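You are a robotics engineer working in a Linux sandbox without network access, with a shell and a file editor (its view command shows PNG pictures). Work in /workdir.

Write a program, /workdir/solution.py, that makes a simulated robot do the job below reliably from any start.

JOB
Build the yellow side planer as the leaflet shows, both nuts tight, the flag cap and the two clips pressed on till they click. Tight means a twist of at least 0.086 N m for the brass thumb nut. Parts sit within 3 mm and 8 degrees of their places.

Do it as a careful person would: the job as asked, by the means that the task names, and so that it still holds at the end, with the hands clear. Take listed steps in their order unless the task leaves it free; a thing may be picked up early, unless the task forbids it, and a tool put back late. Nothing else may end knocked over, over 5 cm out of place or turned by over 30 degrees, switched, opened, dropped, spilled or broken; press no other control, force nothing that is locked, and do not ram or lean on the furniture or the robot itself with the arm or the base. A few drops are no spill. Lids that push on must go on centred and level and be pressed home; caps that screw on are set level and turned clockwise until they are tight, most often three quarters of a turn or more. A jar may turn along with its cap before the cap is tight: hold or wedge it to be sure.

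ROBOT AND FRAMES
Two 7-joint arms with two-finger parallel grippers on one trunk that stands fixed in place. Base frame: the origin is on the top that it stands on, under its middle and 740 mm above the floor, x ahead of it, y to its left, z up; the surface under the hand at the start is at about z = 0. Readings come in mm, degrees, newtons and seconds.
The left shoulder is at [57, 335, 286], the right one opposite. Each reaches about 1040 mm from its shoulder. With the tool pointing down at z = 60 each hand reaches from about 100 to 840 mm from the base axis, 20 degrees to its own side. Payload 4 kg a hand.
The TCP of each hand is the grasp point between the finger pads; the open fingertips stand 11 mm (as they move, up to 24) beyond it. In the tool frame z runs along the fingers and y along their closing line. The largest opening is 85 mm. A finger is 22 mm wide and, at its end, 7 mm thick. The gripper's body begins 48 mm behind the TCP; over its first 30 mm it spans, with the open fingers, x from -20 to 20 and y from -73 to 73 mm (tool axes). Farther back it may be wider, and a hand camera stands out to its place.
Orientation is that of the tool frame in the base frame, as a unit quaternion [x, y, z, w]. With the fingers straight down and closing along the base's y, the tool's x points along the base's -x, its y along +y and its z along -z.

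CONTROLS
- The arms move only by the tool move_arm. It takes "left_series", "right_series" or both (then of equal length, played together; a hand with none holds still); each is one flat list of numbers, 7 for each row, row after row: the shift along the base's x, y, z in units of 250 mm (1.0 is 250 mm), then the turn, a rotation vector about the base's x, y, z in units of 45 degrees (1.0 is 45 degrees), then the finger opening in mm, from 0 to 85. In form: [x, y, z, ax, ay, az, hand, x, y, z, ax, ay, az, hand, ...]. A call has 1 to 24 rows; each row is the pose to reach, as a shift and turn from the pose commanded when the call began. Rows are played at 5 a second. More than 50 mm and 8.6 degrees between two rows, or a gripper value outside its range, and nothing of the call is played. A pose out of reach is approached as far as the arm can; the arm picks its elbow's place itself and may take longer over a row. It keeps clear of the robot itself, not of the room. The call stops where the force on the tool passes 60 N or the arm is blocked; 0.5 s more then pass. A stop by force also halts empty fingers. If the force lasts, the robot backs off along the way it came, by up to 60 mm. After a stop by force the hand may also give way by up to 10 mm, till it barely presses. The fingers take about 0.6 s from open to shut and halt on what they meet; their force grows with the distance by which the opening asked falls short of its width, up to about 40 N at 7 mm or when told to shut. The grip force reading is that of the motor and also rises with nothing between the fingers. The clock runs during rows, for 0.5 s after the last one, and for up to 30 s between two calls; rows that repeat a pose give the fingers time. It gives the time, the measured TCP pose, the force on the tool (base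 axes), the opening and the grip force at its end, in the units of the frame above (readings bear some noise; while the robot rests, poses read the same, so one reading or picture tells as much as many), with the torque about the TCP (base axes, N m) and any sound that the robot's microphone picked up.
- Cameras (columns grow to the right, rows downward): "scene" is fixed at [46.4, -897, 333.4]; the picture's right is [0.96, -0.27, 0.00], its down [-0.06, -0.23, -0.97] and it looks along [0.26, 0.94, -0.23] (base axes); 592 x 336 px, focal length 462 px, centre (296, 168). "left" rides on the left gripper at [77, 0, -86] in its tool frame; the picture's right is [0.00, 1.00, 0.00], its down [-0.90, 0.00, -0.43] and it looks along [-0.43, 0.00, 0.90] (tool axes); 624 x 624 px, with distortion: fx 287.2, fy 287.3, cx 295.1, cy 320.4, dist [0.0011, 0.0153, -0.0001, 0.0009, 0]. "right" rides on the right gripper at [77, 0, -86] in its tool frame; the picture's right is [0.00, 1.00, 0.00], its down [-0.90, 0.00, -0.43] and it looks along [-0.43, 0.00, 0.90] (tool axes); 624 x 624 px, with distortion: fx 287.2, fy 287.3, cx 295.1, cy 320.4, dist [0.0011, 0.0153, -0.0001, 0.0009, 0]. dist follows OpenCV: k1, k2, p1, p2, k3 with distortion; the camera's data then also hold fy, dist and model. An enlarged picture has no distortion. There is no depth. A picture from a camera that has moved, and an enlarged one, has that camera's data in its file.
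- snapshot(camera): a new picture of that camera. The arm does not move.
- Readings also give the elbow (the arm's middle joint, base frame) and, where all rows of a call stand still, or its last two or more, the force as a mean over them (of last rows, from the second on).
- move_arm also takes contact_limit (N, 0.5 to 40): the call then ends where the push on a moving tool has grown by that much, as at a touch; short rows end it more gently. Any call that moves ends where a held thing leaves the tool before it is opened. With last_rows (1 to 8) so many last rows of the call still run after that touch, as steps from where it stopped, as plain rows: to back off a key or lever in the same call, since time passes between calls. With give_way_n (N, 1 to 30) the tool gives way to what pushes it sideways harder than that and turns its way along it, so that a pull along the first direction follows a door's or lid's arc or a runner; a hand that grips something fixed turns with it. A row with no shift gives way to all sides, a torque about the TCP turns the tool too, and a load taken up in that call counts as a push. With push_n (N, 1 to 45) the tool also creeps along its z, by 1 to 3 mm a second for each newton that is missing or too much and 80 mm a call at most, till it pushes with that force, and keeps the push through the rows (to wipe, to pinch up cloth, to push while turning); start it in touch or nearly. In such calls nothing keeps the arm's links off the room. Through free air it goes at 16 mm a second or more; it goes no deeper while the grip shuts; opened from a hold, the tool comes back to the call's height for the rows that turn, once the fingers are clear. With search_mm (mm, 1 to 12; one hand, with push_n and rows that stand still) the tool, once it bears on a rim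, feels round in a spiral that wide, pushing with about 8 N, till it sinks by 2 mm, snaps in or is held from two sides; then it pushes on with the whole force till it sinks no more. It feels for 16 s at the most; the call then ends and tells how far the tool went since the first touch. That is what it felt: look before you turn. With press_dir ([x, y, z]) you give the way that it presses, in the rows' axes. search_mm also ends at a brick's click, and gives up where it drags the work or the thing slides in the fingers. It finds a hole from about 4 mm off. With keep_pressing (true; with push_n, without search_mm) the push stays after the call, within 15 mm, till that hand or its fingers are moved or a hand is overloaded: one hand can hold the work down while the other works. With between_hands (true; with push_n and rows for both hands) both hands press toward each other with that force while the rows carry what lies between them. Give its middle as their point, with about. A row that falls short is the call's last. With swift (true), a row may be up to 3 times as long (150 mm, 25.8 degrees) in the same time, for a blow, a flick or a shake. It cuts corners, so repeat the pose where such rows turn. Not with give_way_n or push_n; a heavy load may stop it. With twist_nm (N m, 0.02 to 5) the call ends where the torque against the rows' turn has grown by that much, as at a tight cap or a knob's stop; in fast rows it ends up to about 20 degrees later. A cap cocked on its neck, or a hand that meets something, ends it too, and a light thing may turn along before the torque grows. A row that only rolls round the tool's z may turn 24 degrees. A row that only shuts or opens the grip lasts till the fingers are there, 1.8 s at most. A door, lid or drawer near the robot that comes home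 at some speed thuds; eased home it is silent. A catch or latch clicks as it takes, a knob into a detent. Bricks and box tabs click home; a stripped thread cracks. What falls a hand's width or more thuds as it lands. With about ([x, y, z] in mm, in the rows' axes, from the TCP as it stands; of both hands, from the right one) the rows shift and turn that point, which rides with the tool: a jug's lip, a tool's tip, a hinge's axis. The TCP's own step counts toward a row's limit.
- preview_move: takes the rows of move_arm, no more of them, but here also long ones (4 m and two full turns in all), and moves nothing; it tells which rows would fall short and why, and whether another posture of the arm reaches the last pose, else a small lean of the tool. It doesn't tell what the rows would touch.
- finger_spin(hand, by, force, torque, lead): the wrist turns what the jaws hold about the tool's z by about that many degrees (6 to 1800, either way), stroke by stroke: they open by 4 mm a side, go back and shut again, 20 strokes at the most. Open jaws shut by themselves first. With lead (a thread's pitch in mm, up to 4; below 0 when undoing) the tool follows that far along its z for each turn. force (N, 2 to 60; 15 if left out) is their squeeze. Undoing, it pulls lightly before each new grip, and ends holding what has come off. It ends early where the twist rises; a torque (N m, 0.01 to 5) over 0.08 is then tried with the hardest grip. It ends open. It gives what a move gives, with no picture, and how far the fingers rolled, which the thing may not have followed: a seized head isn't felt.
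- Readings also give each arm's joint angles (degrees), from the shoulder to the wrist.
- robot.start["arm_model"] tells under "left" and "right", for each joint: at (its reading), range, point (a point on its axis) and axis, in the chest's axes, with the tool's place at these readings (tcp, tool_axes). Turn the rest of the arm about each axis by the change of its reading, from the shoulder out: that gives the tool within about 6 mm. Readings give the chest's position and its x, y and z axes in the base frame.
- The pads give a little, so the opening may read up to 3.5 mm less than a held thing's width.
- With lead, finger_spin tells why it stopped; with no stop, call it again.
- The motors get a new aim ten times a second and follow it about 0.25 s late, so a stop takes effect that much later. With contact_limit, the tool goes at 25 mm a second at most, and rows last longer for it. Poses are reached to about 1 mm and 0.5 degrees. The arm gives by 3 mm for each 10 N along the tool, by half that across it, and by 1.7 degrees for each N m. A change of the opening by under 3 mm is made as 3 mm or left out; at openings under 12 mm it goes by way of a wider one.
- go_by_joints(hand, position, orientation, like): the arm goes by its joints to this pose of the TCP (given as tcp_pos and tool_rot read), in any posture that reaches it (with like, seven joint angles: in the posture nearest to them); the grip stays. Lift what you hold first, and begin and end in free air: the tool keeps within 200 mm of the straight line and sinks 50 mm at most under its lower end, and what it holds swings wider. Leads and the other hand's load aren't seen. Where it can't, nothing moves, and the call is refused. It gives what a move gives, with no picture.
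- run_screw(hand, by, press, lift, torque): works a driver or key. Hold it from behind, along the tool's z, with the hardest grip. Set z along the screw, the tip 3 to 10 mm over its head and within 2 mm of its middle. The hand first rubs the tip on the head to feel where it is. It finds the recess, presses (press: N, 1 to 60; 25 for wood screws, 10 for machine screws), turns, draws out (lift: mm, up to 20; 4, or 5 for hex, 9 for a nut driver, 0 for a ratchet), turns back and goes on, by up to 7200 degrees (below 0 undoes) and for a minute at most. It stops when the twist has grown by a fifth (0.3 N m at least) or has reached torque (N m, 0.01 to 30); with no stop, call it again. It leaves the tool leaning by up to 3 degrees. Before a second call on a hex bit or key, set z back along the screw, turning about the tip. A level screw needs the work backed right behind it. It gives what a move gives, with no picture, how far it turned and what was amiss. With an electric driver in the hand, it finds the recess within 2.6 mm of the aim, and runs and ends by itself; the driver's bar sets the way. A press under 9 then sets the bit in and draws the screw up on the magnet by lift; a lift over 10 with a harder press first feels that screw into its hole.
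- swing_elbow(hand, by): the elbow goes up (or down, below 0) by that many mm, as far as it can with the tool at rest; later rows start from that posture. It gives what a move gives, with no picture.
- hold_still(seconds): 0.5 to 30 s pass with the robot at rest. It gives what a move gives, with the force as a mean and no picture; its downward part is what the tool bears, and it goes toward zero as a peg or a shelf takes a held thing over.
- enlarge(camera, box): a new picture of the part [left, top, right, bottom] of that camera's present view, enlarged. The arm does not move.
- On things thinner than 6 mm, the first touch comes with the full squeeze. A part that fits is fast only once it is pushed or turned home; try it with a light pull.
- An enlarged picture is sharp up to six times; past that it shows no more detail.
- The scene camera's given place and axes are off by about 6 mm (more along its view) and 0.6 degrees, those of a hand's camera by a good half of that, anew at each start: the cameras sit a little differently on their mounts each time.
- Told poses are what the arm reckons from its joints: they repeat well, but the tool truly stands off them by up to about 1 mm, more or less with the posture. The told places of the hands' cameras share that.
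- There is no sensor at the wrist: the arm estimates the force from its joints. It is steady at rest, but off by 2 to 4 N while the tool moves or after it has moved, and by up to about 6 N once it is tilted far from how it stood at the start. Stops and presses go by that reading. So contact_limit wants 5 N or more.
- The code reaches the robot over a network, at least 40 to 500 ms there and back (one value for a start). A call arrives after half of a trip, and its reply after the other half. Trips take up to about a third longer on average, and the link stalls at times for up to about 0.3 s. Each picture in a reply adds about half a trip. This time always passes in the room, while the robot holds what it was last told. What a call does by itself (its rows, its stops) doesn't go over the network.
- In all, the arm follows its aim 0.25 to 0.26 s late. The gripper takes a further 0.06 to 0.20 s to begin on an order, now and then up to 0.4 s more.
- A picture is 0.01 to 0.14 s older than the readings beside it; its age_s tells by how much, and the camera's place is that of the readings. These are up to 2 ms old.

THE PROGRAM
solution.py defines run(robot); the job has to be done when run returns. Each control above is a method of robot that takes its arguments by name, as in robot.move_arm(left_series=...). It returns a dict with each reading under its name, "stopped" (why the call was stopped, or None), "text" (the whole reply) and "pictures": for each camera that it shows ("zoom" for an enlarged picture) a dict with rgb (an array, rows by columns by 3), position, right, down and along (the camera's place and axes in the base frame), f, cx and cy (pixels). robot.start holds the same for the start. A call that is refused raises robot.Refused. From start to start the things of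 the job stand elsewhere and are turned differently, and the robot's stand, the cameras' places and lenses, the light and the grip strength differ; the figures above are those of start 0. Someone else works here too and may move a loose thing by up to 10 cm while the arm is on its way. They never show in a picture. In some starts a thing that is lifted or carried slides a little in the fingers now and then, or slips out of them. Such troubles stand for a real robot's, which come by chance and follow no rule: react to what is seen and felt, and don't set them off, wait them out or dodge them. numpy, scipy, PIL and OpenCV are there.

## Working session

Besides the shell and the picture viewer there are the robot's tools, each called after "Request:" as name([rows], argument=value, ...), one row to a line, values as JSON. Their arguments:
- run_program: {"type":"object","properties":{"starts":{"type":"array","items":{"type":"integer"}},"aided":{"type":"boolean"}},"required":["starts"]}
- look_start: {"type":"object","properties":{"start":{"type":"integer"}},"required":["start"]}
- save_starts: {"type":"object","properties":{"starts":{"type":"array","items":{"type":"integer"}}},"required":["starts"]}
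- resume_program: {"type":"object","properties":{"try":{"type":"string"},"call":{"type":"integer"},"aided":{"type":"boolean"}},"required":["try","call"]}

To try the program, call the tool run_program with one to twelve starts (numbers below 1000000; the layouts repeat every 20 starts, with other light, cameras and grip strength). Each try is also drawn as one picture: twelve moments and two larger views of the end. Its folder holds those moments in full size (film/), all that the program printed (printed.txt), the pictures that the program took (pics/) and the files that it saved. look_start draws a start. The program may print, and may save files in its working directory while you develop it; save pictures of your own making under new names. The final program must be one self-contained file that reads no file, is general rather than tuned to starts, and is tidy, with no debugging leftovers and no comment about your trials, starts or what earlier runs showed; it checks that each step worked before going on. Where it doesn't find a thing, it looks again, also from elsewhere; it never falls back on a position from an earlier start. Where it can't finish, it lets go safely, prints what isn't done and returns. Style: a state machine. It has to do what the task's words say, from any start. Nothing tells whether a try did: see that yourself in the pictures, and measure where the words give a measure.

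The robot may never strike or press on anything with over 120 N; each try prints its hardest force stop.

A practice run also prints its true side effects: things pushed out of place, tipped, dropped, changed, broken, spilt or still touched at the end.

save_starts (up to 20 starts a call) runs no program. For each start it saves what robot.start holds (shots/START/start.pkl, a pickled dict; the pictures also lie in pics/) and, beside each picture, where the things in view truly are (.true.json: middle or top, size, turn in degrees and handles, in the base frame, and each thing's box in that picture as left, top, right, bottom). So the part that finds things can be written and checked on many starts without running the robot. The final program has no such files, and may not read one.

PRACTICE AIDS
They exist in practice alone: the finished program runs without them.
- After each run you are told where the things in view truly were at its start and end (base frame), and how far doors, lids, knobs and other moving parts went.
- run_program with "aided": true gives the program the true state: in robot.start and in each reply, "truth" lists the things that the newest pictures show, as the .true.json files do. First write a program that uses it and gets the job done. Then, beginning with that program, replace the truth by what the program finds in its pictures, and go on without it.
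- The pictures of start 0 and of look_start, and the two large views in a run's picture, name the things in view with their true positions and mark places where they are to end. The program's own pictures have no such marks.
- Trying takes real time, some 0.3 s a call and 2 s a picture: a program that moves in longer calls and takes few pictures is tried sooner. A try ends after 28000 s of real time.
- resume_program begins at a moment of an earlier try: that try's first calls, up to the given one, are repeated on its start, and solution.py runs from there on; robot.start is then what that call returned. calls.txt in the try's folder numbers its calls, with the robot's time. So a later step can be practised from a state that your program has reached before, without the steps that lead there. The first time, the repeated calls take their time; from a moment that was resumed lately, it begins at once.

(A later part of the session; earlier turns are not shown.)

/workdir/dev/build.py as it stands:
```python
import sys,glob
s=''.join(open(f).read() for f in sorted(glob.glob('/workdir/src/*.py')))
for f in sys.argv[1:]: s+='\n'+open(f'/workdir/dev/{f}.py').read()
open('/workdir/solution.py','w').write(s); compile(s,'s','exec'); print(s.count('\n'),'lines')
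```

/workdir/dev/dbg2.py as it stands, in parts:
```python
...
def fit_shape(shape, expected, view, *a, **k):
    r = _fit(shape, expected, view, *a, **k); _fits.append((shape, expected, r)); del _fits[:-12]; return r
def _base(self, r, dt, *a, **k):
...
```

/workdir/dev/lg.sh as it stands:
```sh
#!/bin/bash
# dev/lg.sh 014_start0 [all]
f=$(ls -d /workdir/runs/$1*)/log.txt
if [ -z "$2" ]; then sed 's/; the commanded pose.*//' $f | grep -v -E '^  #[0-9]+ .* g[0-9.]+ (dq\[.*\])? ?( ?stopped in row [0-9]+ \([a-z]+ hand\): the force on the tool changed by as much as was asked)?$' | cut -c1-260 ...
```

```bash
cd /workdir && python3 dev/build.py debug dbg2 && python3 -c "import ast;ast.parse(open('solution.py').read())"
```

```text
2356 lines
```

Request:
run_program(starts=[62,63,66,69,71,72,73,74,75,76,77,78])

```text
start 62: the program ran to its end; ended at 715 s after 276 calls; force stops 0; side effects: none; picture: runs/025_start62/film.png
truly, at the start (base frame, mm): ballast slug middle [316.0, 235.0, 27.0], turned 55.0 degrees; ballast slug middle [135.0, 206.0, 9.0], turned -176.0 degrees; ballast slug middle [121.0, 242.0, 9.0], turned 23.0 degrees; ballast slug middle [117.0, 209.0, 9.0], turned 3.0 degrees; short foam float middle [129.0, 122.0, 9.0], turned -163.0 degrees; long foam float middle [286.0, 148.0, 27.0], turned 113.0 degrees; planer cover middle [405.0, 155.0, 33.0], turned -90.0 degrees; tow arm middle [446.0, -279.0, 48.0], turned -91.0 degrees; tail bracket middle [450.0, -396.0, 34.0], turned -37.0 degrees; strike flag middle [327.0, -344.0, 31.0], turned -180.0 degrees; red release clip middle [134.0, -161.0, 7.0], turned -106.0 degrees; blue release clip middle [176.0, -424.0, 25.0], turned -132.0 degrees; brass thumb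 nut middle [374.0, -200.0, 25.0], turned 14.0 degrees; brass thumb nut middle [112.0, -255.0, 7.0], turned 137.0 degrees; flag cap middle [179.0, -239.0, 24.0], turned 109.0 degrees; planer leaflet middle [575.0, -90.0, 133.0], turned -90.0 degrees
truly, at the end (base frame, mm): ballast slug middle [249.0, -180.0, 31.0], turned 54.0 degrees; ballast slug middle [249.0, -129.0, 31.0], turned -169.0 degrees; ballast slug middle [249.0, -29.0, 31.0], turned 32.0 degrees; ballast slug middle [249.0, -79.0, 31.0], turned 3.0 degrees; short foam float middle [293.0, -24.0, 31.0], turned 90.0 degrees; long foam float middle [293.0, -127.0, 31.0], turned 90.0 degrees; planer cover middle [405.0, 155.0, 33.0], turned -90.0 degrees; tow arm middle [446.0, -279.0, 48.0], turned -91.0 degrees; tail bracket middle [450.0, -396.0, 34.0], turned -37.0 degrees; strike flag middle [327.0, -344.0, 31.0], turned -180.0 degrees; red release clip middle [134.0, -161.0, 7.0], turned -106.0 degrees; brass thumb nut middle [374.0, -200.0, 25.0], turned 14.0 degrees; brass thumb nut middle [112.0, -255.0, 7.0], turned 137.0 degrees; flag cap middle [179.0, -239.0, 24.0], turned 109.0 degrees; planer hull middle [280.0, -89.0, 39.0], turned -90.0 degrees; planer project board middle [310.0, -90.0, 14.0], turned -90.0 degrees
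APPROACH: the slug is not where it was seen
calls 276 pics 144 real 1081s cpu 188s

start 63: the program ran to its end; ended at 351 s after 175 calls; force stops 0; side effects: none; picture: runs/025_start63/film.png
truly, at the start (base frame, mm): ballast slug middle [336.0, 299.0, 27.0], turned -156.0 degrees; ballast slug middle [125.0, 147.0, 9.0], turned 52.0 degrees; ballast slug middle [204.0, 254.0, 27.0], turned 26.0 degrees; ballast slug middle [167.0, 241.0, 27.0], turned 103.0 degrees; short foam float middle [285.0, 300.0, 27.0], turned -90.0 degrees; long foam float middle [285.0, 180.0, 27.0], turned -90.0 degrees; planer cover middle [405.0, 205.0, 33.0], turned -90.0 degrees; tow arm middle [437.0, -161.0, 48.0], turned -98.0 degrees; tail bracket middle [441.0, -310.0, 34.0], turned 43.0 degrees; strike flag middle [327.0, -294.0, 31.0], turned -180.0 degrees; red release clip middle [149.0, -71.0, 18.0], turned -95.0 degrees; blue release clip middle [221.0, -340.0, 25.0], turned -23.0 degrees; brass thumb nut middle [397.0, -144.0, 25.0], turned -143.0 degrees; brass thumb nut middle [204.0, -145.0, 25.0], turned 1.0 degrees; flag cap middle [277.0, -267.0, 24.0], turned 136.0 degrees; planer leaflet middle [574.0, -44.0, 133.0], turned -90.0 degrees
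truly, at the end (base frame, mm): ballast slug middle [249.0, -130.0, 31.0], turned -152.0 degrees; ballast slug middle [249.0, -80.0, 31.0], turned 51.0 degrees; short foam float middle [294.0, 25.0, 31.0], turned 0.0 degrees; long foam float middle [293.0, -78.0, 31.0], turned -90.0 degrees; planer cover middle [405.0, 205.0, 33.0], turned -90.0 degrees; tow arm middle [437.0, -161.0, 48.0], turned -98.0 degrees; tail bracket middle [441.0, -310.0, 34.0], turned 43.0 degrees; strike flag middle [327.0, -294.0, 31.0], turned -180.0 degrees; red release clip middle [148.0, -71.0, 18.0], turned -95.0 degrees; blue release clip middle [221.0, -340.0, 25.0], turned -23.0 degrees; brass thumb nut middle [397.0, -144.0, 25.0], turned -143.0 degrees; brass thumb nut middle [204.0, -145.0, 25.0], turned 1.0 degrees; flag cap middle [277.0, -267.0, 24.0], turned 136.0 degrees; planer hull middle [280.0, -40.0, 39.0], turned -90.0 degrees; planer project board middle [310.0, -40.0, 14.0], turned -90.0 degrees; planer leaflet middle [574.0, -44.0, 133.0], turned -90.0 degrees
calls 175 pics 77 real 638s cpu 78s

start 66: the program ran to its end; ended at 317 s after 163 calls; force stops 0; side effects: none; picture: runs/025_start66/film.png
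truly, at the start (base frame, mm): ballast slug middle [380.0, 139.0, 27.0], turned 95.0 degrees; ballast slug middle [177.0, 100.0, 9.0], turned -95.0 degrees; ballast slug middle [237.0, 138.0, 27.0], turned -166.0 degrees; ballast slug middle [316.0, 236.0, 27.0], turned -167.0 degrees; short foam float middle [171.0, 163.0, 9.0], turned 51.0 degrees; long foam float middle [335.0, 130.0, 27.0], turned -90.0 degrees; planer cover middle [455.0, 155.0, 33.0], turned -90.0 degrees; tow arm middle [452.0, -104.0, 48.0], turned -13.0 degrees; tail bracket middle [441.0, -397.0, 34.0], turned 62.0 degrees; strike flag middle [377.0, -344.0, 31.0], turned -180.0 degrees; red release clip middle [193.0, -249.0, 8.0], turned -117.0 degrees; blue release clip middle [291.0, -399.0, 25.0], turned 73.0 degrees; brass thumb nut middle [470.0, -241.0, 25.0], turned 72.0 degrees; brass thumb nut middle [177.0, -200.0, 7.0], turned 90.0 degrees; flag cap middle [151.0, -316.0, 6.0], turned -149.0 degrees; planer hull middle [330.0, -90.0, 39.0], turned -90.0 degrees
truly, at the end (base frame, mm): ballast slug middle [298.0, -180.0, 31.0], turned 101.0 degrees; ballast slug middle [299.0, -130.0, 31.0], turned -101.0 degrees; ballast slug middle [299.0, -80.0, 31.0], turned -161.0 degrees; ballast slug middle [300.0, -30.0, 31.0], turned -168.0 degrees; short foam float middle [343.0, -25.0, 31.0], turned 0.0 degrees; long foam float middle [343.0, -128.0, 31.0], turned -90.0 degrees; planer cover middle [455.0, 155.0, 33.0], turned -90.0 degrees; tow arm middle [452.0, -104.0, 48.0], turned -13.0 degrees; tail bracket middle [441.0, -397.0, 34.0], turned 62.0 degrees; strike flag middle [377.0, -344.0, 31.0], turned -180.0 degrees; red release clip middle [193.0, -249.0, 8.0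], turned -117.0 degrees; blue release clip middle [291.0, -399.0, 25.0], turned 73.0 degrees; brass thumb nut middle [470.0, -241.0, 25.0], turned 72.0 degrees; brass thumb nut middle [177.0, -200.0, 7.0], turned 90.0 degrees; flag cap middle [151.0, -316.0, 6.0], turned -149.0 degrees; planer hull middle [330.0, -90.0, 39.0], turned -90.0 degrees
calls 163 pics 68 real 541s cpu 47s

start 69: the program ran to its end; ended at 480 s after 134 calls; force stops 0; side effects: none; picture: runs/025_start69/film.png
truly, at the start (base frame, mm): ballast slug middle [151.0, 306.0, 9.0], turned 55.0 degrees; ballast slug middle [188.0, 233.0, 9.0], turned -23.0 degrees; ballast slug middle [319.0, 186.0, 27.0], turned -43.0 degrees; ballast slug middle [214.0, 349.0, 27.0], turned -80.0 degrees; short foam float middle [335.0, 350.0, 27.0], turned -90.0 degrees; long foam float middle [335.0, 259.0, 27.0], turned -172.0 degrees; planer cover middle [455.0, 255.0, 33.0], turned -90.0 degrees; tow arm middle [489.0, -211.0, 48.0], turned -94.0 degrees; tail bracket middle [445.0, -328.0, 34.0], turned -146.0 degrees; strike flag middle [377.0, -244.0, 31.0], turned -180.0 degrees; red release clip middle [173.0, -1.0, 7.0], turned 19.0 degrees; blue release clip middle [221.0, -319.0, 25.0], turned -115.0 degrees; brass thumb nut middle [398.0, 19.0, 25.0], turned -5.0 degrees; brass thumb nut middle [166.0, -141.0, 7.0], turned 169.0 degrees; flag cap middle [183.0, 86.0, 6.0], turned 111.0 degrees; planer hull middle [330.0, 10.0, 39.0], turned -90.0 degrees
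truly, at the end (base frame, mm): ballast slug middle [151.0, 306.0, 9.0], turned 55.0 degrees; ballast slug middle [299.0, -29.0, 31.0], turned -22.0 degrees; ballast slug middle [299.0, -80.0, 31.0], turned -36.0 degrees; ballast slug middle [300.0, 20.0, 31.0], turned -86.0 degrees; short foam float middle [335.0, 350.0, 27.0], turned -90.0 degrees; long foam float middle [335.0, 259.0, 27.0], turned -172.0 degrees; planer cover middle [455.0, 255.0, 33.0], turned -90.0 degrees; tow arm middle [489.0, -211.0, 48.0], turned -94.0 degrees; tail bracket middle [445.0, -328.0, 34.0], turned -146.0 degrees; strike flag middle [377.0, -244.0, 31.0], turned -180.0 degrees; red release clip middle [173.0, -1.0, 7.0], turned 19.0 degrees; blue release clip middle [221.0, -319.0, 25.0], turned -115.0 degrees; brass thumb nut middle [398.0, 19.0, 25.0], turned -5.0 degrees; brass thumb nut middle [166.0, -141.0, 7.0], turned 169.0 degrees; flag cap middle [183.0, 86.0, 6.0], turned 111.0 degrees; planer hull middle [330.0, 10.0, 39.0], turned -90.0 degrees
calls 134 pics 67 real 765s cpu 120s

start 71: the program ran to its end; ended at 383 s after 168 calls; force stops 0; side effects: none; picture: runs/025_start71/film.png
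truly, at the start (base frame, mm): ballast slug middle [198.0, 252.0, 9.0], turned 57.0 degrees; ballast slug middle [388.0, 284.0, 27.0], turned 21.0 degrees; ballast slug middle [174.0, 313.0, 9.0], turned 39.0 degrees; ballast slug middle [263.0, 285.0, 27.0], turned 69.0 degrees; short foam float middle [318.0, 342.0, 27.0], turned -173.0 degrees; long foam float middle [335.0, 230.0, 27.0], turned -90.0 degrees; planer cover middle [455.0, 255.0, 33.0], turned -90.0 degrees; tow arm middle [461.0, -181.0, 48.0], turned 26.0 degrees; tail bracket middle [504.0, -315.0, 34.0], turned 39.0 degrees; strike flag middle [376.0, -244.0, 31.0], turned -180.0 degrees; red release clip middle [240.0, -72.0, 25.0], turned 90.0 degrees; blue release clip middle [186.0, -329.0, 7.0], turned -139.0 degrees; brass thumb nut middle [459.0, 103.0, 25.0], turned 156.0 degrees; brass thumb nut middle [173.0, -197.0, 7.0], turned 65.0 degrees; flag cap middle [220.0, -226.0, 24.0], turned -122.0 degrees; planer hull middle [330.0, 10.0, 39.0], turned -90.0 degrees
truly, at the end (base frame, mm): ballast slug middle [298.0, 69.0, 31.0], turned 63.0 degrees; ballast slug middle [299.0, -81.0, 31.0], turned 26.0 degrees; ballast slug middle [298.0, 20.0, 31.0], turned 32.0 degrees; ballast slug middle [299.0, -30.0, 31.0], turned 69.0 degrees; short foam float middle [343.0, 75.0, 31.0], turned -180.0 degrees; long foam float middle [343.0, -28.0, 31.0], turned -90.0 degrees; planer cover middle [455.0, 255.0, 33.0], turned -90.0 degrees; tow arm middle [461.0, -181.0, 48.0], turned 26.0 degrees; tail bracket middle [504.0, -315.0, 34.0], turned 39.0 degrees; strike flag middle [376.0, -244.0, 31.0], turned -180.0 degrees; red release clip middle [240.0, -72.0, 25.0], turned 90.0 degrees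; blue release clip middle [186.0, -329.0, 7.0], turned -139.0 degrees; brass thumb nut middle [459.0, 103.0, 25.0], turned 156.0 degrees; brass thumb nut middle [173.0, -197.0, 7.0], turned 65.0 degrees; flag cap middle [220.0, -226.0, 24.0], turned -122.0 degrees; planer hull middle [330.0, 10.0, 39.0], turned -90.0 degrees
calls 168 pics 72 real 635s cpu 60s

start 72: the program ran to its end; ended at 495 s after 220 calls; force stops 0; side effects: none; picture: runs/025_start72/film.png
truly, at the start (base frame, mm): ballast slug middle [331.0, 290.0, 27.0], turned 162.0 degrees; ballast slug middle [166.0, 219.0, 27.0], turned -123.0 degrees; ballast slug middle [165.0, 184.0, 27.0], turned 173.0 degrees; short foam float middle [104.0, 212.0, 9.0], turned -16.0 degrees; long foam float middle [285.0, 180.0, 27.0], turned -90.0 degrees; planer cover middle [405.0, 205.0, 33.0], turned -90.0 degrees; tow arm middle [407.0, -175.0, 48.0], turned 43.0 degrees; tail bracket middle [486.0, -406.0, 25.0], turned 1.0 degrees; strike flag middle [327.0, -294.0, 31.0], turned -180.0 degrees; red release clip middle [216.0, -253.0, 25.0], turned -10.0 degrees; blue release clip middle [142.0, -378.0, 7.0], turned 150.0 degrees; brass thumb nut middle [351.0, 51.0, 25.0], turned -148.0 degrees; brass thumb nut middle [104.0, -171.0, 7.0], turned -139.0 degrees; planer leaflet middle [586.0, -59.0, 133.0], turned -90.0 degrees; planer project board middle [310.0, -40.0, 14.0], turned -90.0 degrees; planer hull middle [280.0, -40.0, 39.0], turned -90.0 degrees
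truly, at the end (base frame, mm): ballast slug middle [249.0, -130.0, 31.0], turned 157.0 degrees; ballast slug middle [248.0, -31.0, 31.0], turned -124.0 degrees; ballast slug middle [249.0, 20.0, 31.0], turned 26.0 degrees; ballast slug middle [248.0, -80.0, 31.0], turned 174.0 degrees; short foam float middle [293.0, 25.0, 31.0], turned 90.0 degrees; long foam float middle [293.0, -78.0, 31.0], turned -90.0 degrees; planer cover middle [405.0, 205.0, 33.0], turned -90.0 degrees; tow arm middle [407.0, -175.0, 48.0], turned 43.0 degrees; tail bracket middle [486.0, -406.0, 25.0], turned 0.0 degrees; strike flag middle [327.0, -294.0, 31.0], turned -180.0 degrees; red release clip middle [216.0, -253.0, 25.0], turned -10.0 degrees; blue release clip middle [142.0, -378.0, 7.0], turned 150.0 degrees; brass thumb nut middle [351.0, 51.0, 25.0], turned -148.0 degrees; brass thumb nut middle [104.0, -171.0, 7.0], turned -139.0 degrees; flag cap middle [138.0, -215.0, 6.0], turned 50.0 degrees; planer hull middle [280.0, -40.0, 39.0], turned -90.0 degrees
GRASP: the left arm was stopped: stopped in row 2 (left hand): the held thing left the tool; the commanded pose is now the measured one
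calls 220 pics 105 real 799s cpu 100s

start 73: the program ran to its end; ended at 1025 s after 311 calls; force stops 0; side effects: none; picture: runs/025_start73/film.png
truly, at the start (base frame, mm): ballast slug middle [387.0, 203.0, 27.0], turned 172.0 degrees; ballast slug middle [153.0, 143.0, 9.0], turned -141.0 degrees; ballast slug middle [188.0, 189.0, 9.0], turned -147.0 degrees; ballast slug middle [259.0, 229.0, 27.0], turned 149.0 degrees; short foam float middle [235.0, 294.0, 27.0], turned 88.0 degrees; long foam float middle [333.0, 140.0, 27.0], turned -3.0 degrees; planer cover middle [455.0, 205.0, 33.0], turned -90.0 degrees; tow arm middle [479.0, -44.0, 48.0], turned -116.0 degrees; tail bracket middle [463.0, -307.0, 34.0], turned 141.0 degrees; strike flag middle [376.0, -294.0, 31.0], turned -180.0 degrees; red release clip middle [171.0, -245.0, 7.0], turned -64.0 degrees; blue release clip middle [185.0, -378.0, 7.0], turned 162.0 degrees; brass thumb nut middle [478.0, -118.0, 25.0], turned -56.0 degrees; brass thumb nut middle [158.0, -188.0, 7.0], turned 75.0 degrees; flag cap middle [235.0, -4.0, 24.0], turned 174.0 degrees; planer leaflet middle [624.0, -70.0, 133.0], turned -90.0 degrees
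truly, at the end (base frame, mm): ballast slug middle [299.0, -129.0, 31.0], turned 171.0 degrees; ballast slug middle [199.0, 136.0, 11.0], turned -41.0 degrees; ballast slug middle [300.0, -79.0, 31.0], turned -146.0 degrees; ballast slug middle [299.0, -29.0, 31.0], turned 148.0 degrees; short foam float middle [235.0, 294.0, 27.0], turned 88.0 degrees; long foam float middle [333.0, 140.0, 27.0], turned -3.0 degrees; planer cover middle [464.0, 176.0, 33.0], turned -90.0 degrees; tow arm middle [479.0, -44.0, 48.0], turned -116.0 degrees; tail bracket middle [463.0, -307.0, 34.0], turned 141.0 degrees; strike flag middle [376.0, -294.0, 31.0], turned -180.0 degrees; red release clip middle [171.0, -245.0, 7.0], turned -64.0 degrees; blue release clip middle [185.0, -378.0, 7.0], turned 162.0 degrees; brass thumb nut middle [478.0, -118.0, 25.0], turned -56.0 degrees; brass thumb nut middle [158.0, -188.0, 7.0], turned 75.0 degrees; flag cap middle [235.0, -4.0, 24.0], turned 174.0 degrees
CARRY: the right arm was stopped: stopped in row 4 (right hand): the held thing left the tool; the commanded pose is now the measured one
GRASP: the fingers did not shut on the slug
APPROACH: the slug is not where it was seen
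APPROACH: the slug is not where it was seen
Not done: slug, long foam float, short foam float, cover, tow arm, tail bracket, thumb nut, thumb nut, flag, flag cap, red clip, blue clip
calls 311 pics 159 real 1278s cpu 202s

start 74: the program ran to its end; ended at 316 s after 107 calls; force stops 0; side effects: none; picture: runs/025_start74/film.png
truly, at the start (base frame, mm): ballast slug middle [192.0, 292.0, 9.0], turned 140.0 degrees; ballast slug middle [201.0, 190.0, 9.0], turned 79.0 degrees; ballast slug middle [155.0, 285.0, 9.0], turned -94.0 degrees; ballast slug middle [164.0, 233.0, 9.0], turned 23.0 degrees; short foam float middle [223.0, 243.0, 27.0], turned 86.0 degrees; long foam float middle [318.0, 178.0, 27.0], turned 93.0 degrees; planer cover middle [455.0, 205.0, 33.0], turned -90.0 degrees; tow arm middle [416.0, 19.0, 48.0], turned 99.0 degrees; tail bracket middle [346.0, -382.0, 34.0], turned -177.0 degrees; strike flag middle [377.0, -294.0, 31.0], turned -180.0 degrees; red release clip middle [187.0, -208.0, 8.0], turned -108.0 degrees; blue release clip middle [185.0, -371.0, 7.0], turned 97.0 degrees; brass thumb nut middle [404.0, -107.0, 25.0], turned 91.0 degrees; brass thumb nut middle [231.0, -307.0, 25.0], turned -27.0 degrees; flag cap middle [157.0, -199.0, 6.0], turned -75.0 degrees; planer hull middle [330.0, -40.0, 39.0], turned -90.0 degrees
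truly, at the end (base frame, mm): ballast slug middle [192.0, 292.0, 9.0], turned 140.0 degrees; ballast slug middle [300.0, -80.0, 31.0], turned 80.0 degrees; ballast slug middle [300.0, -30.0, 31.0], turned -87.0 degrees; ballast slug middle [300.0, -130.0, 31.0], turned 22.0 degrees; short foam float middle [223.0, 243.0, 27.0], turned 86.0 degrees; long foam float middle [318.0, 178.0, 27.0], turned 93.0 degrees; planer cover middle [455.0, 205.0, 33.0], turned -90.0 degrees; tow arm middle [416.0, 19.0, 48.0], turned 99.0 degrees; tail bracket middle [346.0, -382.0, 34.0], turned -177.0 degrees; strike flag middle [377.0, -294.0, 31.0], turned -180.0 degrees; red release clip middle [187.0, -208.0, 8.0], turned -108.0 degrees; blue release clip middle [185.0, -371.0, 7.0], turned 97.0 degrees; brass thumb nut middle [404.0, -107.0, 25.0], turned 91.0 degrees; brass thumb nut middle [231.0, -307.0, 25.0], turned -27.0 degrees; flag cap middle [157.0, -199.0, 6.0], turned -75.0 degrees; planer hull middle [330.0, -40.0, 39.0], turned -90.0 degrees
GRASP: the fingers did not shut on the slug
calls 107 pics 47 real 608s cpu 95s

start 75: the program ran to its end; ended at 445 s after 200 calls; force stops 0; side effects: none; picture: runs/025_start75/film.png
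truly, at the start (base frame, mm): ballast slug middle [176.0, 277.0, 7.0], turned 89.0 degrees; ballast slug middle [389.0, 199.0, 27.0], turned 11.0 degrees; ballast slug middle [182.0, 345.0, 9.0], turned 175.0 degrees; ballast slug middle [336.0, 189.0, 27.0], turned -44.0 degrees; short foam float middle [269.0, 341.0, 27.0], turned 178.0 degrees; long foam float middle [164.0, 202.0, 19.0], turned -180.0 degrees; planer cover middle [455.0, 255.0, 33.0], turned -90.0 degrees; tow arm middle [414.0, -148.0, 48.0], turned 166.0 degrees; tail bracket middle [493.0, -359.0, 34.0], turned -13.0 degrees; strike flag middle [376.0, -244.0, 31.0], turned -180.0 degrees; red release clip middle [316.0, -238.0, 25.0], turned -62.0 degrees; blue release clip middle [269.0, -303.0, 25.0], turned 23.0 degrees; brass thumb nut middle [491.0, -87.0, 25.0], turned -112.0 degrees; brass thumb nut middle [259.0, -17.0, 25.0], turned -85.0 degrees; flag cap middle [177.0, -78.0, 7.0], turned -85.0 degrees; planer hull middle [330.0, 10.0, 39.0], turned -90.0 degrees
truly, at the end (base frame, mm): ballast slug middle [299.0, 70.0, 31.0], turned -138.0 degrees; ballast slug middle [298.0, -80.0, 31.0], turned 10.0 degrees; ballast slug middle [298.0, 20.0, 31.0], turned 175.0 degrees; ballast slug middle [299.0, -30.0, 31.0], turned -46.0 degrees; short foam float middle [343.0, 75.0, 31.0], turned -90.0 degrees; long foam float middle [343.0, -27.0, 31.0], turned -90.0 degrees; planer cover middle [455.0, 255.0, 33.0], turned -90.0 degrees; tow arm middle [414.0, -148.0, 48.0], turned 166.0 degrees; tail bracket middle [493.0, -359.0, 34.0], turned -13.0 degrees; strike flag middle [376.0, -244.0, 31.0], turned -180.0 degrees; red release clip middle [316.0, -238.0, 25.0], turned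 -62.0 degrees; blue release clip middle [269.0, -303.0, 25.0], turned 23.0 degrees; brass thumb nut middle [491.0, -87.0, 25.0], turned -112.0 degrees; brass thumb nut middle [259.0, -17.0, 25.0], turned -84.0 degrees; flag cap middle [177.0, -78.0, 7.0], turned -85.0 degrees; planer hull middle [330.0, 10.0, 39.0], turned -90.0 degrees
GRASP: the fingers did not shut on the slug
calls 200 pics 76 real 716s cpu 67s

start 76: the program ran to its end; ended at 360 s after 172 calls; force stops 0; side effects: none; picture: runs/025_start76/film.png
truly, at the start (base frame, mm): ballast slug middle [334.0, 193.0, 27.0], turned -134.0 degrees; short foam float middle [137.0, 126.0, 18.0], turned 175.0 degrees; long foam float middle [249.0, 178.0, 27.0], turned 124.0 degrees; planer cover middle [405.0, 105.0, 33.0], turned -90.0 degrees; tow arm middle [434.0, -148.0, 48.0], turned 25.0 degrees; tail bracket middle [305.0, -518.0, 34.0], turned -17.0 degrees; strike flag middle [327.0, -394.0, 31.0], turned -180.0 degrees; red release clip middle [148.0, -240.0, 7.0], turned 15.0 degrees; brass thumb nut middle [393.0, -85.0, 25.0], turned 159.0 degrees; flag cap middle [213.0, -199.0, 24.0], turned -47.0 degrees; planer leaflet middle [577.0, -128.0, 133.0], turned -89.0 degrees; blue fishing t-shirt middle [355.0, -659.0, 35.0], its own corners (two of the hem, then the upper outer ends) [[360.0, -578.0, 2.0], [378.0, -654.0, 1.0], [257.0, -675.0, 1.0], [428.0, -598.0, 3.0]], the middle of its top edge [303.0, -751.0, 2.0], 17% lying open; planer project board middle [310.0, -140.0, 14.0], turned -90.0 degrees; planer hull middle [280.0, -140.0, 39.0], turned -90.0 degrees
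truly, at the end (base frame, mm): ballast slug middle [250.0, -179.0, 31.0], turned 152.0 degrees; ballast slug middle [250.0, -230.0, 31.0], turned -134.0 degrees; ballast slug middle [250.0, -79.0, 31.0], turned 78.0 degrees; ballast slug middle [249.0, -130.0, 31.0], turned 177.0 degrees; short foam float middle [294.0, -75.0, 31.0], turned 180.0 degrees; long foam float middle [294.0, -177.0, 31.0], turned 90.0 degrees; planer cover middle [405.0, 105.0, 33.0], turned -90.0 degrees; tow arm middle [434.0, -148.0, 48.0], turned 25.0 degrees; tail bracket middle [305.0, -518.0, 34.0], turned -17.0 degrees; strike flag middle [327.0, -394.0, 31.0], turned -180.0 degrees; red release clip middle [148.0, -240.0, 7.0], turned 15.0 degrees; blue release clip middle [233.0, -517.0, 25.0], turned -123.0 degrees; brass thumb nut middle [393.0, -85.0, 25.0], turned 159.0 degrees; brass thumb nut middle [252.0, -396.0, 25.0], turned 19.0 degrees; flag cap middle [213.0, -199.0, 24.0], turned -47.0 degrees; planer hull middle [280.0, -139.0, 39.0], turned -90.0 degrees
APPROACH: the short foam float is not where it was seen
calls 172 pics 71 real 618s cpu 69s

start 77: the program ran to its end; ended at 274 s after 112 calls; force stops 0; side effects: none; picture: runs/025_start77/film.png
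truly, at the start (base frame, mm): ballast slug middle [177.0, 205.0, 27.0], turned -142.0 degrees; ballast slug middle [152.0, 287.0, 9.0], turned -176.0 degrees; ballast slug middle [250.0, 300.0, 27.0], turned 169.0 degrees; ballast slug middle [213.0, 247.0, 27.0], turned -13.0 degrees; short foam float middle [122.0, 142.0, 9.0], turned -113.0 degrees; long foam float middle [279.0, 212.0, 27.0], turned 81.0 degrees; planer cover middle [405.0, 205.0, 33.0], turned -90.0 degrees; tow arm middle [386.0, -53.0, 48.0], turned -19.0 degrees; tail bracket middle [445.0, -286.0, 34.0], turned -84.0 degrees; strike flag middle [327.0, -294.0, 31.0], turned -180.0 degrees; red release clip middle [128.0, -269.0, 7.0], turned 40.0 degrees; blue release clip middle [223.0, -353.0, 25.0], turned -139.0 degrees; brass thumb nut middle [442.0, 10.0, 25.0], turned 22.0 degrees; brass thumb nut middle [251.0, -197.0, 25.0], turned 85.0 degrees; planer leaflet middle [575.0, -40.0, 133.0], turned -90.0 degrees; planer project board middle [310.0, -40.0, 14.0], turned -90.0 degrees
truly, at the end (base frame, mm): ballast slug middle [249.0, -131.0, 31.0], turned -135.0 degrees; ballast slug middle [152.0, 287.0, 9.0], turned -176.0 degrees; short foam float middle [122.0, 142.0, 9.0], turned -113.0 degrees; long foam float middle [279.0, 212.0, 27.0], turned 81.0 degrees; planer cover middle [405.0, 205.0, 33.0], turned -90.0 degrees; tail bracket middle [445.0, -286.0, 34.0], turned -84.0 degrees; strike flag middle [327.0, -294.0, 31.0], turned -180.0 degrees; red release clip middle [128.0, -269.0, 7.0], turned 40.0 degrees; planer hull middle [280.0, -40.0, 39.0], turned -90.0 degrees; planer project board middle [310.0, -40.0, 14.0], turned -90.0 degrees
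GRASP: the fingers did not shut on the slug
SURVEY: the right arm was stopped: it fell short
SURVEY: the right arm was stopped: it fell short
SURVEY: the right arm was stopped: it fell short
SURVEY: the right arm was stopped: it fell short
Not done: slug, long foam float, short foam float, cover, tow arm, tail bracket, thumb nut, thumb nut, flag, flag cap, red clip, blue clip
calls 112 pics 42 real 500s cpu 68s

start 78: the program ran to its end; ended at 308 s after 152 calls; force stops 0; side effects: none; picture: runs/025_start78/film.png
truly, at the start (base frame, mm): ballast slug middle [150.0, 180.0, 9.0], turned -1.0 degrees; ballast slug middle [217.0, 239.0, 27.0], turned -15.0 degrees; ballast slug middle [283.0, 218.0, 27.0], turned 75.0 degrees; ballast slug middle [228.0, 196.0, 27.0], turned 76.0 degrees; short foam float middle [335.0, 300.0, 27.0], turned -90.0 degrees; long foam float middle [335.0, 180.0, 27.0], turned -90.0 degrees; planer cover middle [455.0, 205.0, 33.0], turned -90.0 degrees; tow arm middle [462.0, -231.0, 48.0], turned 76.0 degrees; tail bracket middle [388.0, -409.0, 34.0], turned -12.0 degrees; strike flag middle [377.0, -294.0, 31.0], turned -180.0 degrees; red release clip middle [254.0, -143.0, 25.0], turned 85.0 degrees; blue release clip middle [235.0, -326.0, 25.0], turned -45.0 degrees; brass thumb nut middle [426.0, -114.0, 25.0], turned 113.0 degrees; brass thumb nut middle [273.0, -190.0, 25.0], turned -21.0 degrees; flag cap middle [200.0, -131.0, 6.0], turned -98.0 degrees; planer hull middle [330.0, -40.0, 39.0], turned -90.0 degrees
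truly, at the end (base frame, mm): ballast slug middle [298.0, -129.0, 31.0], turned -2.0 degrees; ballast slug middle [298.0, -79.0, 31.0], turned 76.0 degrees; ballast slug middle [299.0, -30.0, 31.0], turned 77.0 degrees; short foam float middle [343.0, 25.0, 31.0], turned -90.0 degrees; long foam float middle [342.0, -78.0, 31.0], turned -90.0 degrees; planer cover middle [455.0, 205.0, 33.0], turned -90.0 degrees; tow arm middle [462.0, -231.0, 48.0], turned 76.0 degrees; tail bracket middle [388.0, -409.0, 34.0], turned -12.0 degrees; strike flag middle [377.0, -294.0, 31.0], turned -180.0 degrees; red release clip middle [254.0, -143.0, 25.0], turned 85.0 degrees; blue release clip middle [235.0, -326.0, 25.0], turned -45.0 degrees; brass thumb nut middle [426.0, -114.0, 25.0], turned 113.0 degrees; brass thumb nut middle [273.0, -190.0, 25.0], turned -21.0 degrees; flag cap middle [200.0, -131.0, 6.0], turned -98.0 degrees; planer hull middle [330.0, -40.0, 39.0], turned -90.0 degrees; planer project board middle [360.0, -40.0, 14.0], turned -90.0 degrees
calls 152 pics 62 real 543s cpu 49s
```

```bash
cd /workdir && for d in runs/025_*; do echo $d $(tail -2 $d/log.txt | tr '\n' ' ' | cut -c1-150); done; python3 dev/sm.py 025_start69 025_start74 025_start77 025_start73 025_start75 025_start62| grep -v File | cut -c1-170
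```

```text
runs/025_start62 ~~~~^^^^^^^^^^^^^^^^^^^^^^^^^^^^^^^^^^^^^^^^^^^ StopIteration
runs/025_start63 ~~~~^^^^^^^^^^^^^^^^^^^^^^^^^^^^^^^^^^^^^^^^^^^ StopIteration
runs/025_start66 ~~~~^^^^^^^^^^^^^^^^^^^^^^^^^^^^^^^^^^^^^^^^^^^ StopIteration
runs/025_start69 ~~~~^^^^^^^^^^^^^^^^^^^^^^^^^^^^^^^^^^^^^^^^^^^ StopIteration
runs/025_start71 ~~~~^^^^^^^^^^^^^^^^^^^^^^^^^^^^^^^^^^^^^^^^^^^ StopIteration
runs/025_start72 ~~~~^^^^^^^^^^^^^^^^^^^^^^^^^^^^^^^^^^^^^^^^^^^ StopIteration
runs/025_start73 #311 t1024 go_by_ l p[342.2 431.7 525.3] F[-1.1 0.4 -0.8] M[-0.13, -0.19, -0.12] w26.8 g0.0 dq[ 2.7 -0.1 2.2 -0.2 0.3 0.2 -0.5] Not done: slug
runs/025_start74 ~~~~^^^^^^^^^^^^^^^^^^^^^^^^^^^^^^^^^^^^^^^^^^^ StopIteration
runs/025_start75 ~~~~^^^^^^^^^^^^^^^^^^^^^^^^^^^^^^^^^^^^^^^^^^^ StopIteration
runs/025_start76 ~~~~^^^^^^^^^^^^^^^^^^^^^^^^^^^^^^^^^^^^^^^^^^^ StopIteration
runs/025_start77 #112 t274 move_a2 r p[147.8 286.8 138.9] F[ 1. 1.3 -1.3] M[-0.08, 0.0, 0.07] w22.9 g0.0 right hand out of reach, approached as far as the arm ca
runs/025_start78 ~~~~^^^^^^^^^^^^^^^^^^^^^^^^^^^^^^^^^^^^^^^^^^^ StopIteration
##### 025_start62
== slug[121.  241.3   9. ] up[ 0. -0.  1.] r c1.3 lean 10/10 w15/27 g0.0   8s
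   confirm#155 slug[121.2 241.3   9. ] up[ 0. -0.  1.] s0.03 f0.01 v1.00 w-0.01 UNSURE d[ 0.2  0.  -0.  -0.   0.  -0. ]
APPROACH: the slug is not where it was seen
== long foam [287.2 147.6  26.9] up[0. 0. 1.] l c1.0 lean 0/0 w49/61 g0.0   1s
   inhand#235 d[-0.3  0.   3.   0.3  0.7  0.1] s0.91 n239 w42.5 1.0s
   inhand#241 d[ 3.6 -0.2 -2.9  0.3  4.8  0.2] s0.98 n246 w42.5 0.9s
   lower#241 MISS h9.0 e1
== short foam[128.9 121.2   9. ] up[ 0. -0.  1.] r c0.8 lean 0/0 w49/61 g0.4   1s
  #258 t690 move_a1 r  p[119.  119.1  33.5] w44.5 g1.8  stopped in row 1 (right hand): the held thing left the tool
Traceback (most recent call last):
##### 025_start69
   surveyed; missing {'tow arm': 1} clutter 1
== slug[188.2 232.8   9. ] up[ 0. -0.  1.] r c0.6 lean 0/0 w15/27 g0.0   11s
   confirm#101 slug[188.  232.8   9. ] up[ 0. -0.  1.] s0.56 f0.71 v1.00 w1.45 d[-0.3  0.1 -0.   0.   0.   0.3]
== slug[214.3 348.7  27. ] up[ 0. -0.  1.] l c1.2 lean 20/20 w15/27 g0.0   11s
Traceback (most recent call last):
##### 025_start73
== slug[153.3 142.3   9. ] up[ 0. -0.  1.] r c0.1 lean 0/0 w15/27 g0.0   2s
  #76 t202 move_a13 r  p[202.9 100.   83.2] w0.0 g30.0  stopped in row 4 (right hand): the held thing left the tool
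CARRY: the right arm was stopped: stopped in row 4 (right hand): the held thing left the tool
== slug[199.7 135.2  19.2] up[-0.6  0.1  0.8] r c2.1 lean 9/30 w15/27 g0.0   4s
   confirm#176 slug[203.  136.1  18.5] up[-0.6  0.1  0.8] s0.59 f0.74 v1.00 w1.35 d[ 3.4  1.  -0.8 -0.2 -0.7 -0.2]
== slug[203.  136.1  18.5] up[-0.6  0.1  0.8] r c2.7 lean 28/10 w15/27 g0.6   4s
GRASP: the fingers did not shut on the slug
== slug[198.1 139.5   7.4] up[-1. -0. -0.] r c5.0 lean 0/0 w18/30 g4.0 VIA [ 460.7 -228.2   25.4] up[-1.  0.  0.] skew 7s
   confirm#246 slug[198.1 134.7   9. ] up[-0.  0.  1.] s0.46 f0.73 v1.00 w1.11 UNSURE d[  5.5   2.4  -7.4  34.6 -87.  -48.1]
APPROACH: the slug is not where it was seen
== slug[200.  135.4  22.7] up[0.6 0.3 0.7] r c1.4 lean 24/20 w15/27 g0.0   4s
   confirm#304 slug[199.2 135.7  18.5] up[0.7 0.  0.7] s0.65 f0.72 v1.00 w1.27 d[ -13.2   -0.2   -4.3   -0.3   21.2 -159.2]
== slug[199.2 135.7  18.5] up[0.7 0.  0.7] l c2.7 lean 23/20 w15/27 g0.6   5s
   confirm#309 slug[201.3 136.1   9. ] up[-0. -0.  1.] s0.44 f0.52 v1.00 w1.10 UNSURE d[  8.3   0.8 -11.9  61.1  -3.8 152.9]
APPROACH: the slug is not where it was seen
Not done: slug, long foam float, short foam float, cover, tow arm, tail bracket, thumb nut, thumb nut, flag, flag cap, red clip, blue clip
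##### 025_start74
== slug[157.1 284.9   9. ] up[-0.  0.  1.] r c1.6 lean 20/20 w15/27 g0.0   11s
GRASP: the fingers did not shut on the slug
== slug[109.2 248.    9. ] up[-0. -0.  1.] r c1.4 lean 20/20 w15/27 g0.0   15s
   inhand#98 d[ 0.4  0.   1.9 -0.1  1.4  0. ] s0.93 n125 w14.8 0.7s
Traceback (most recent call last):
##### 025_start75
== slug[176.9 276.    7.4] up[-1. -0.  0.] l c4.9 lean 45/45 w15/23 g1.0 VIA [ 465.1 -275.6   18. ] up[0. 0. 1.]  6s
GRASP: the fingers did not shut on the slug
== slug[146.7 349.2   7.4] up[-1.  0. -0.] l c4.1 lean 45/45 w15/27 g0.6 VIA [ 465.1 -275.6   18. ] up[0. 0. 1.]  3s
[SET_ASIDE #125 t309]
== long foam [162.7 201.1  18.2] up[ 0.  -0.3  1. ] r c1.7 lean 3/20 w49/61 g0.0   1s
   inhand#158 d[-0.2  0.   2.5  0.1 -0.4 -0. ] s0.96 n265 w43.9 1.0s
== short foam[269.4 339.8  27. ] up[-0. -0.  1.] l c1.3 lean 10/10 w49/61 g0.4   2s
  #176 t405 move_a1 l  p[282.1 340.4  52.2] w43.6 g2.6  stopped in row 1 (left hand): the held thing left the tool
   inhand#185 d[ -2.9   0.3  -1.1   0.1 -11.1   0.1] s0.99 n146 w43.6 0.9s
   lower#185 MISS h7.0 e1
Traceback (most recent call last):
##### 025_start77
== slug[152.6 285.3   9. ] up[-0.  0.  1.] r c4.6 lean 10/10 w15/20 g1.0 VIA [ 400.1 -145.6   18. ] up[0. 0. 1.]  19s
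   confirm#103 slug[151.8 287.3   9. ] up[0. 0. 1.] s0.61 f0.64 v1.00 w1.43 d[-0.8  1.9  0.  -0.  -0.   0.1]
  #104 t263 move_a1 r  p[148.2 286.5  87.7] would meet the robot's body; short by 5.0 mm and 0.0 degrees)
GRASP: the fingers did not shut on the slug
  #108 t270 move_a5 r  p[148.1 287.  139.5] would meet the other arm; short by 9.0 mm and 0.0 degrees)
SURVEY: the right arm was stopped: it fell short
  #109 t271 move_a2 r  p[147.8 286.8 138.8] would meet the other arm; short by 38.0 mm and 0.0 degrees)
SURVEY: the right arm was stopped: it fell short
  #110 t272 move_a2 r  p[147.8 286.8 139. ] would meet the other arm; short by 39.0 mm and 0.0 degrees)
SURVEY: the right arm was stopped: it fell short
  #111 t273 move_a2 r  p[147.8 286.8 138.9] would meet the other arm; short by 39.0 mm and 0.0 degrees)
SURVEY: the right arm was stopped: it fell short
  #112 t274 move_a2 r  p[147.8 286.8 138.9] would meet the other arm; short by 39.0 mm and 0.0 degrees)
Not done: slug, long foam float, short foam float, cover, tow arm, tail bracket, thumb nut, thumb nut, flag, flag cap, red clip, blue clip
```

```bash
cd /workdir && sed -i 's/del _fits\[:-12\]/del _fits[:-40]/' dev/dbg2.py && for a in "62 25[3-9]|26[0-2]" "75 17[2-9]|18[0-7]"; do set -- $a; dev/lg.sh 025_start$1 all | grep -E "#($2) " | cut -c1-200; echo; done; dev/lg.sh 025_start72 all | grep -B5 -A2 "^GRASP" | cut -c1-200; grep -h -A12 "^== short foam" runs/02[15]*/log.txt runs/019*/log.txt | grep -E "^==|move_a1 .* w4" | cut -c1-160 | sed 's/F\[.*M\[[^]]*\]//'
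```

```text
  #253 t683 go_by_ r  p[118.8 118.8 216.8] F[1.1 0.1 1.3] M[0.38, -0.07, -0.14] w23.5 g0.1 dq[-3.2  0.2 -4.8 -0.5  2.5  0.4 -2.4] 
  #254 t685 move_a6 r  p[119.5 118.8  88.3] F[ 0.5 -0.2 -0.7] M[0.18, -0.17, 0.01] w61.5 g0.1  
   confirm#255 short foam[128.7 121.6   8.9] up[-0. -0.  1.] s1.00 f0.76 v1.00 w2.12 d[-0.3  0.3 -0.1 -0.1  0.1  0.1]
[GRASP #255 t685]
  #256 t686 move_a1 r  p[118.8 119.   78.6] F[-1.3  0.2  1.3] M[0.14, -0.48, -0.1] w61.5 g0.1  
  #257 t689 move_a9 r {'contact_limit': 10.0} p[119.  118.6  33.5] F[-0.1  1.7  2.1] M[-0.05, -0.06, 0.14] w61.5 g0.0  
   feel#257 free d[-0.1 -0.2 -0.1  0.  -0.3 -0.1] F[-0.1  1.7  2.1]
  #258 t690 move_a1 r  p[119.  119.1  33.5] F[-0.4  0.7  0.6] M[0.13, -0.1, 0.11] w44.5 g1.8  stopped in row 1 (right hand): the held thing left the tool
  #259 t692 move_a4 r  p[118.8 119.   58.5] F[-0.3  0.3 -0.8] M[0.14, -0.17, -0.13] w44.0 g2.1  
[CARRY #259 t692]
   inhand#260 d[-0.   0.1  0.8  0.1 -1.3 -0.1] s0.94 n241 w44.0 0.1s
  #261 t697 move_a24 r  p[232.2  37.9 120.5] F[ 0.   3.7 -1.7] M[-0.42, -0.33, -0.04] w44.0 g1.5  
  #262 t701 move_a15 r  p[293.6 -16.1  79.9] F[-0.5  1.1  1.6] M[0.13, -0.28, 0.11] w44.0 g1.5  
[INSERT #262 t701]

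  #172 t399 move_a5 l  p[282.  339.8 107. ] F[ 0.2 -0.2 -0.8] M[-0.02, 0.15, 0.01] w61.2 g0.1  
   confirm#173 short foam[269.2 340.5  26.9] up[ 0. -0.  1.] s0.99 f0.96 v1.00 w2.38 d[-0.2  0.7 -0.1 -0.1 -0.1  0.1]
[GRASP #173 t399]
  #174 t400 move_a1 l  p[282.1 340.6  97. ] F[-0.9 -0.5 -1. ] M[-0.01, -0.11, 0.04] w61.2 g0.0  
  #175 t403 move_a9 l {'contact_limit': 10.0} p[282.3 340.6  51.8] F[-0.5  0.1 -0.3] M[0.04, 0.01, 0.05] w61.2 g0.1  
   feel#175 free d[ 0.1  0.   0.   0.1  0.2 -0.1] F[-0.5  0.1 -0.3]
  #176 t405 move_a1 l  p[282.1 340.4  52.2] F[-0.3 -0.2 -0.2] M[0.07, 0.03, 0.02] w43.6 g2.6  stopped in row 1 (left hand): the held thing left the tool
  #177 t406 move_a4 l  p[282.9 340.3  77.5] F[-0.1  0.3 -0.8] M[-0.07, -0.1, -0.11] w43.6 g2.5  
[CARRY #177 t406]
   inhand#178 d[ 0.3 -0.3  0.5 -0.1  0.6  0.1] s0.83 n237 w43.6 0.1s
  #179 t412 move_a24 l  p[341.6 204.8 120. ] F[ 0.6 -0.1 -0.9] M[0.0, 0.08, -0.14] w43.6 g2.0  
  #180 t416 move_a18 l  p[343.1  88.4  80.2] F[0.5 0.  0.7] M[0.0, -0.13, 0.05] w43.6 g2.3  
[INSERT #180 t416]
   base#181 d[-0.3  0.1  0.1  0.  -0.  -0. ] s0.98/0.98 n215
   inhand#182 d[ 0.2 -0.  -0.   0.1  0.1 -0.1] s0.82 n237 w43.6 0.1s
  #183 t418 move_a3 l  p[342.9  88.2  69. ] F[ 0.8 -0.4  0.9] M[0.06, 0.1, 0.0] w43.6 g1.8  
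  #184 t420 move_a5 l {'contact_limit': 8.0} p[343.3  88.4  57.3] F[2.  1.8 3. ] M[-0.1, -0.03, 0.02] w43.6 g2.8  
   feel#184 free d[ 0.4  0.   0.9 -0.   0.   0. ] F[2.  1.8 3. ]
   inhand#185 d[ -2.9   0.3  -1.1   0.1 -11.1   0.1] s0.99 n146 w43.6 0.9s
   lower#185 MISS h7.0 e1
  #186 t422 move_a3 l  p[343.   88.4  81. ] F[ 1.  -0.8  0.2] M[0.01, 0.08, -0.09] w43.6 g2.1  
   base#187 d[ 0.1 -0.2  0.1  0.  -0.  -0.1] s0.98/0.98 n212

  #174 t417 move_a1 l  p[285.  182.7  96.3] F[ 0.2 -1.5 -0.8] M[0.12, 0.01, 0.19] w61.4 g0.1  
  #175 t420 move_a9 l {'contact_limit': 10.0} p[285.3 182.6  51.5] F[-1.6 -1.2 -1. ] M[0.1, -0.16, 0.1] w61.4 g0.0  
   feel#175 free d[ 0.3  0.2  0.3  0.2  0.1 -0.2] F[-1.6 -1.2 -1. ]
  #176 t421 move_a1 l  p[285.3 182.6  52. ] F[-2.4 -0.8 10.8] M[0.05, -0.25, 0.05] w40.0 g19.9  
  #177 t422 move_a4 l  p[284.9 182.8  60.5] F[ 0.9 -2.  -1.8] M[0.15, 0.23, -0.24] w44.2 g2.2  stopped in row 2 (left hand): the held thing left the tool
GRASP: the left arm was stopped: stopped in row 2 (left hand): the held thing left the tool
[RECOVER #177 t422]
  #178 t423 move_a4 l  p[284.8 182.8  86. ] F[ 0.9 -0.4 -1.1] M[0.03, 0.16, -0.15] w44.2 g2.0  
== short foam[285.1 299.4  27.1] up[-0. -0.  1.] l c1.1 lean 10/10 w49/61 g0.4   1s
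  #143 t280 move_a1 l  p[298.6 300.6  50.6]  w45.2 g4.5  stopped in row 1 (left hand): the held thing left the tool; the
== short foam[173.9 342.7   9. ] up[-0.  0.  1.] l c3.4 lean 30/30 w49/61 g0.0   2s
  #139 t264 move_a1 l  p[178.9 349.4  31.2]  w43.6 g2.4  
== short foam[335.3 299.6  27. ] up[-0. -0.  1.] l c0.7 lean 0/0 w49/61 g0.4   1s
  #141 t295 move_a1 l  p[335.8 310.3  52.4]  w42.1 g3.3  
== short foam[307.3 330.6  27. ] up[-0. -0.  1.] l c1.1 lean 10/10 w49/61 g0.4   1s
  #152 t288 move_a1 l  p[319.5 332.6  51.6]  w44.6 g2.4  stopped in row 1 (left hand): the held thing left the tool; the c
== short foam[304.8 330.7  27. ] up[0. 0. 1.] l c1.1 lean 10/10 w49/61 g0.0   1s
  #172 t342 move_a1 l  p[307.7 330.9  52.3]  w42.5 g2.9  
== short foam[128.9 121.2   9. ] up[ 0. -0.  1.] r c0.8 lean 0/0 w49/61 g0.4   1s
  #258 t690 move_a1 r  p[119.  119.1  33.5]  w44.5 g1.8  stopped in row 1 (right hand): the held thing left the tool; the c
== short foam[284.7 299.8  27. ] up[-0. -0.  1.] l c1.1 lean 10/10 w49/61 g0.4   1s
  #158 t322 move_a1 l  p[298.2 300.1  51.9]  w43.6 g2.4  stopped in row 1 (left hand): the held thing left the tool; the comm
== short foam[172.3 162.8   8.9] up[-0.  0.  1.] r c0.8 lean 0/0 w49/61 g0.4   1s
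  #146 t298 move_a1 r  p[163.8 169.3  34.1]  w44.2 g1.6  
== short foam[318.2 341.4  26.9] up[ 0. -0.  1.] l c0.9 lean 0/0 w49/61 g0.4   1s
  #151 t350 move_a1 l  p[316.3 351.9  51.9]  w43.3 g1.7  
== short foam[105.2 212.    9. ] up[0. 0. 1.] r c1.5 lean 10/10 w49/61 g0.4   3s
  #202 t465 move_a1 r  p[117.  209.1  34.2]  w44.2 g3.0  
== short foam[269.4 339.8  27. ] up[-0. -0.  1.] l c1.3 lean 10/10 w49/61 g0.4   2s
  #176 t405 move_a1 l  p[282.1 340.4  52.2]  w43.6 g2.6  stopped in row 1 (left hand): the held thing left the tool; the co
== short foam[136.8 125.   16. ] up[ 0.4 -0.   0.9] r c1.2 lean 4/20 w49/61 g0.0   3s
== short foam[ 54.7 120.6   9.1] up[-0. -0.  1.] r c0.6 lean 0/0 w49/61 g0.4   1s
  #155 t339 move_a1 r  p[ 52.5 131.9  34.4]  w44.1 g2.2  
== short foam[333.8 299.6  27. ] up[ 0. -0.  1.] l c0.7 lean 0/0 w49/61 g0.4   1s
  #135 t276 move_a1 l  p[336.1 310.2  51.9]  w43.6 g1.9  
== short foam[335.9 299.   27. ] up[ 0. -0.  1.] l c0.7 lean 0/0 w49/61 g0.4   1s
  #153 t366 move_a1 l  p[333.6 309.9  51.3]  w43.1 g2.1  
== short foam[334.9 348.7  27. ] up[ 0. -0.  1.] l c0.7 lean 0/0 w49/61 g0.4   1s
  #165 t372 move_a1 l  p[336.4 360.6  52.6]  w42.0 g2.7  
== short foam[333.3 299.9  27. ] up[ 0. -0.  1.] l c0.7 lean 0/0 w49/61 g0.4   1s
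  #169 t426 move_a1 l  p[335.7 310.4  52.6]  w43.7 g2.0  
== short foam[152.2 185.2   9.1] up[0. 0. 1.] r c1.0 lean 0/0 w49/61 g0.4   1s
  #220 t578 move_a1 r  p[162.1 187.7  34.3]  w43.9 g2.0  
```

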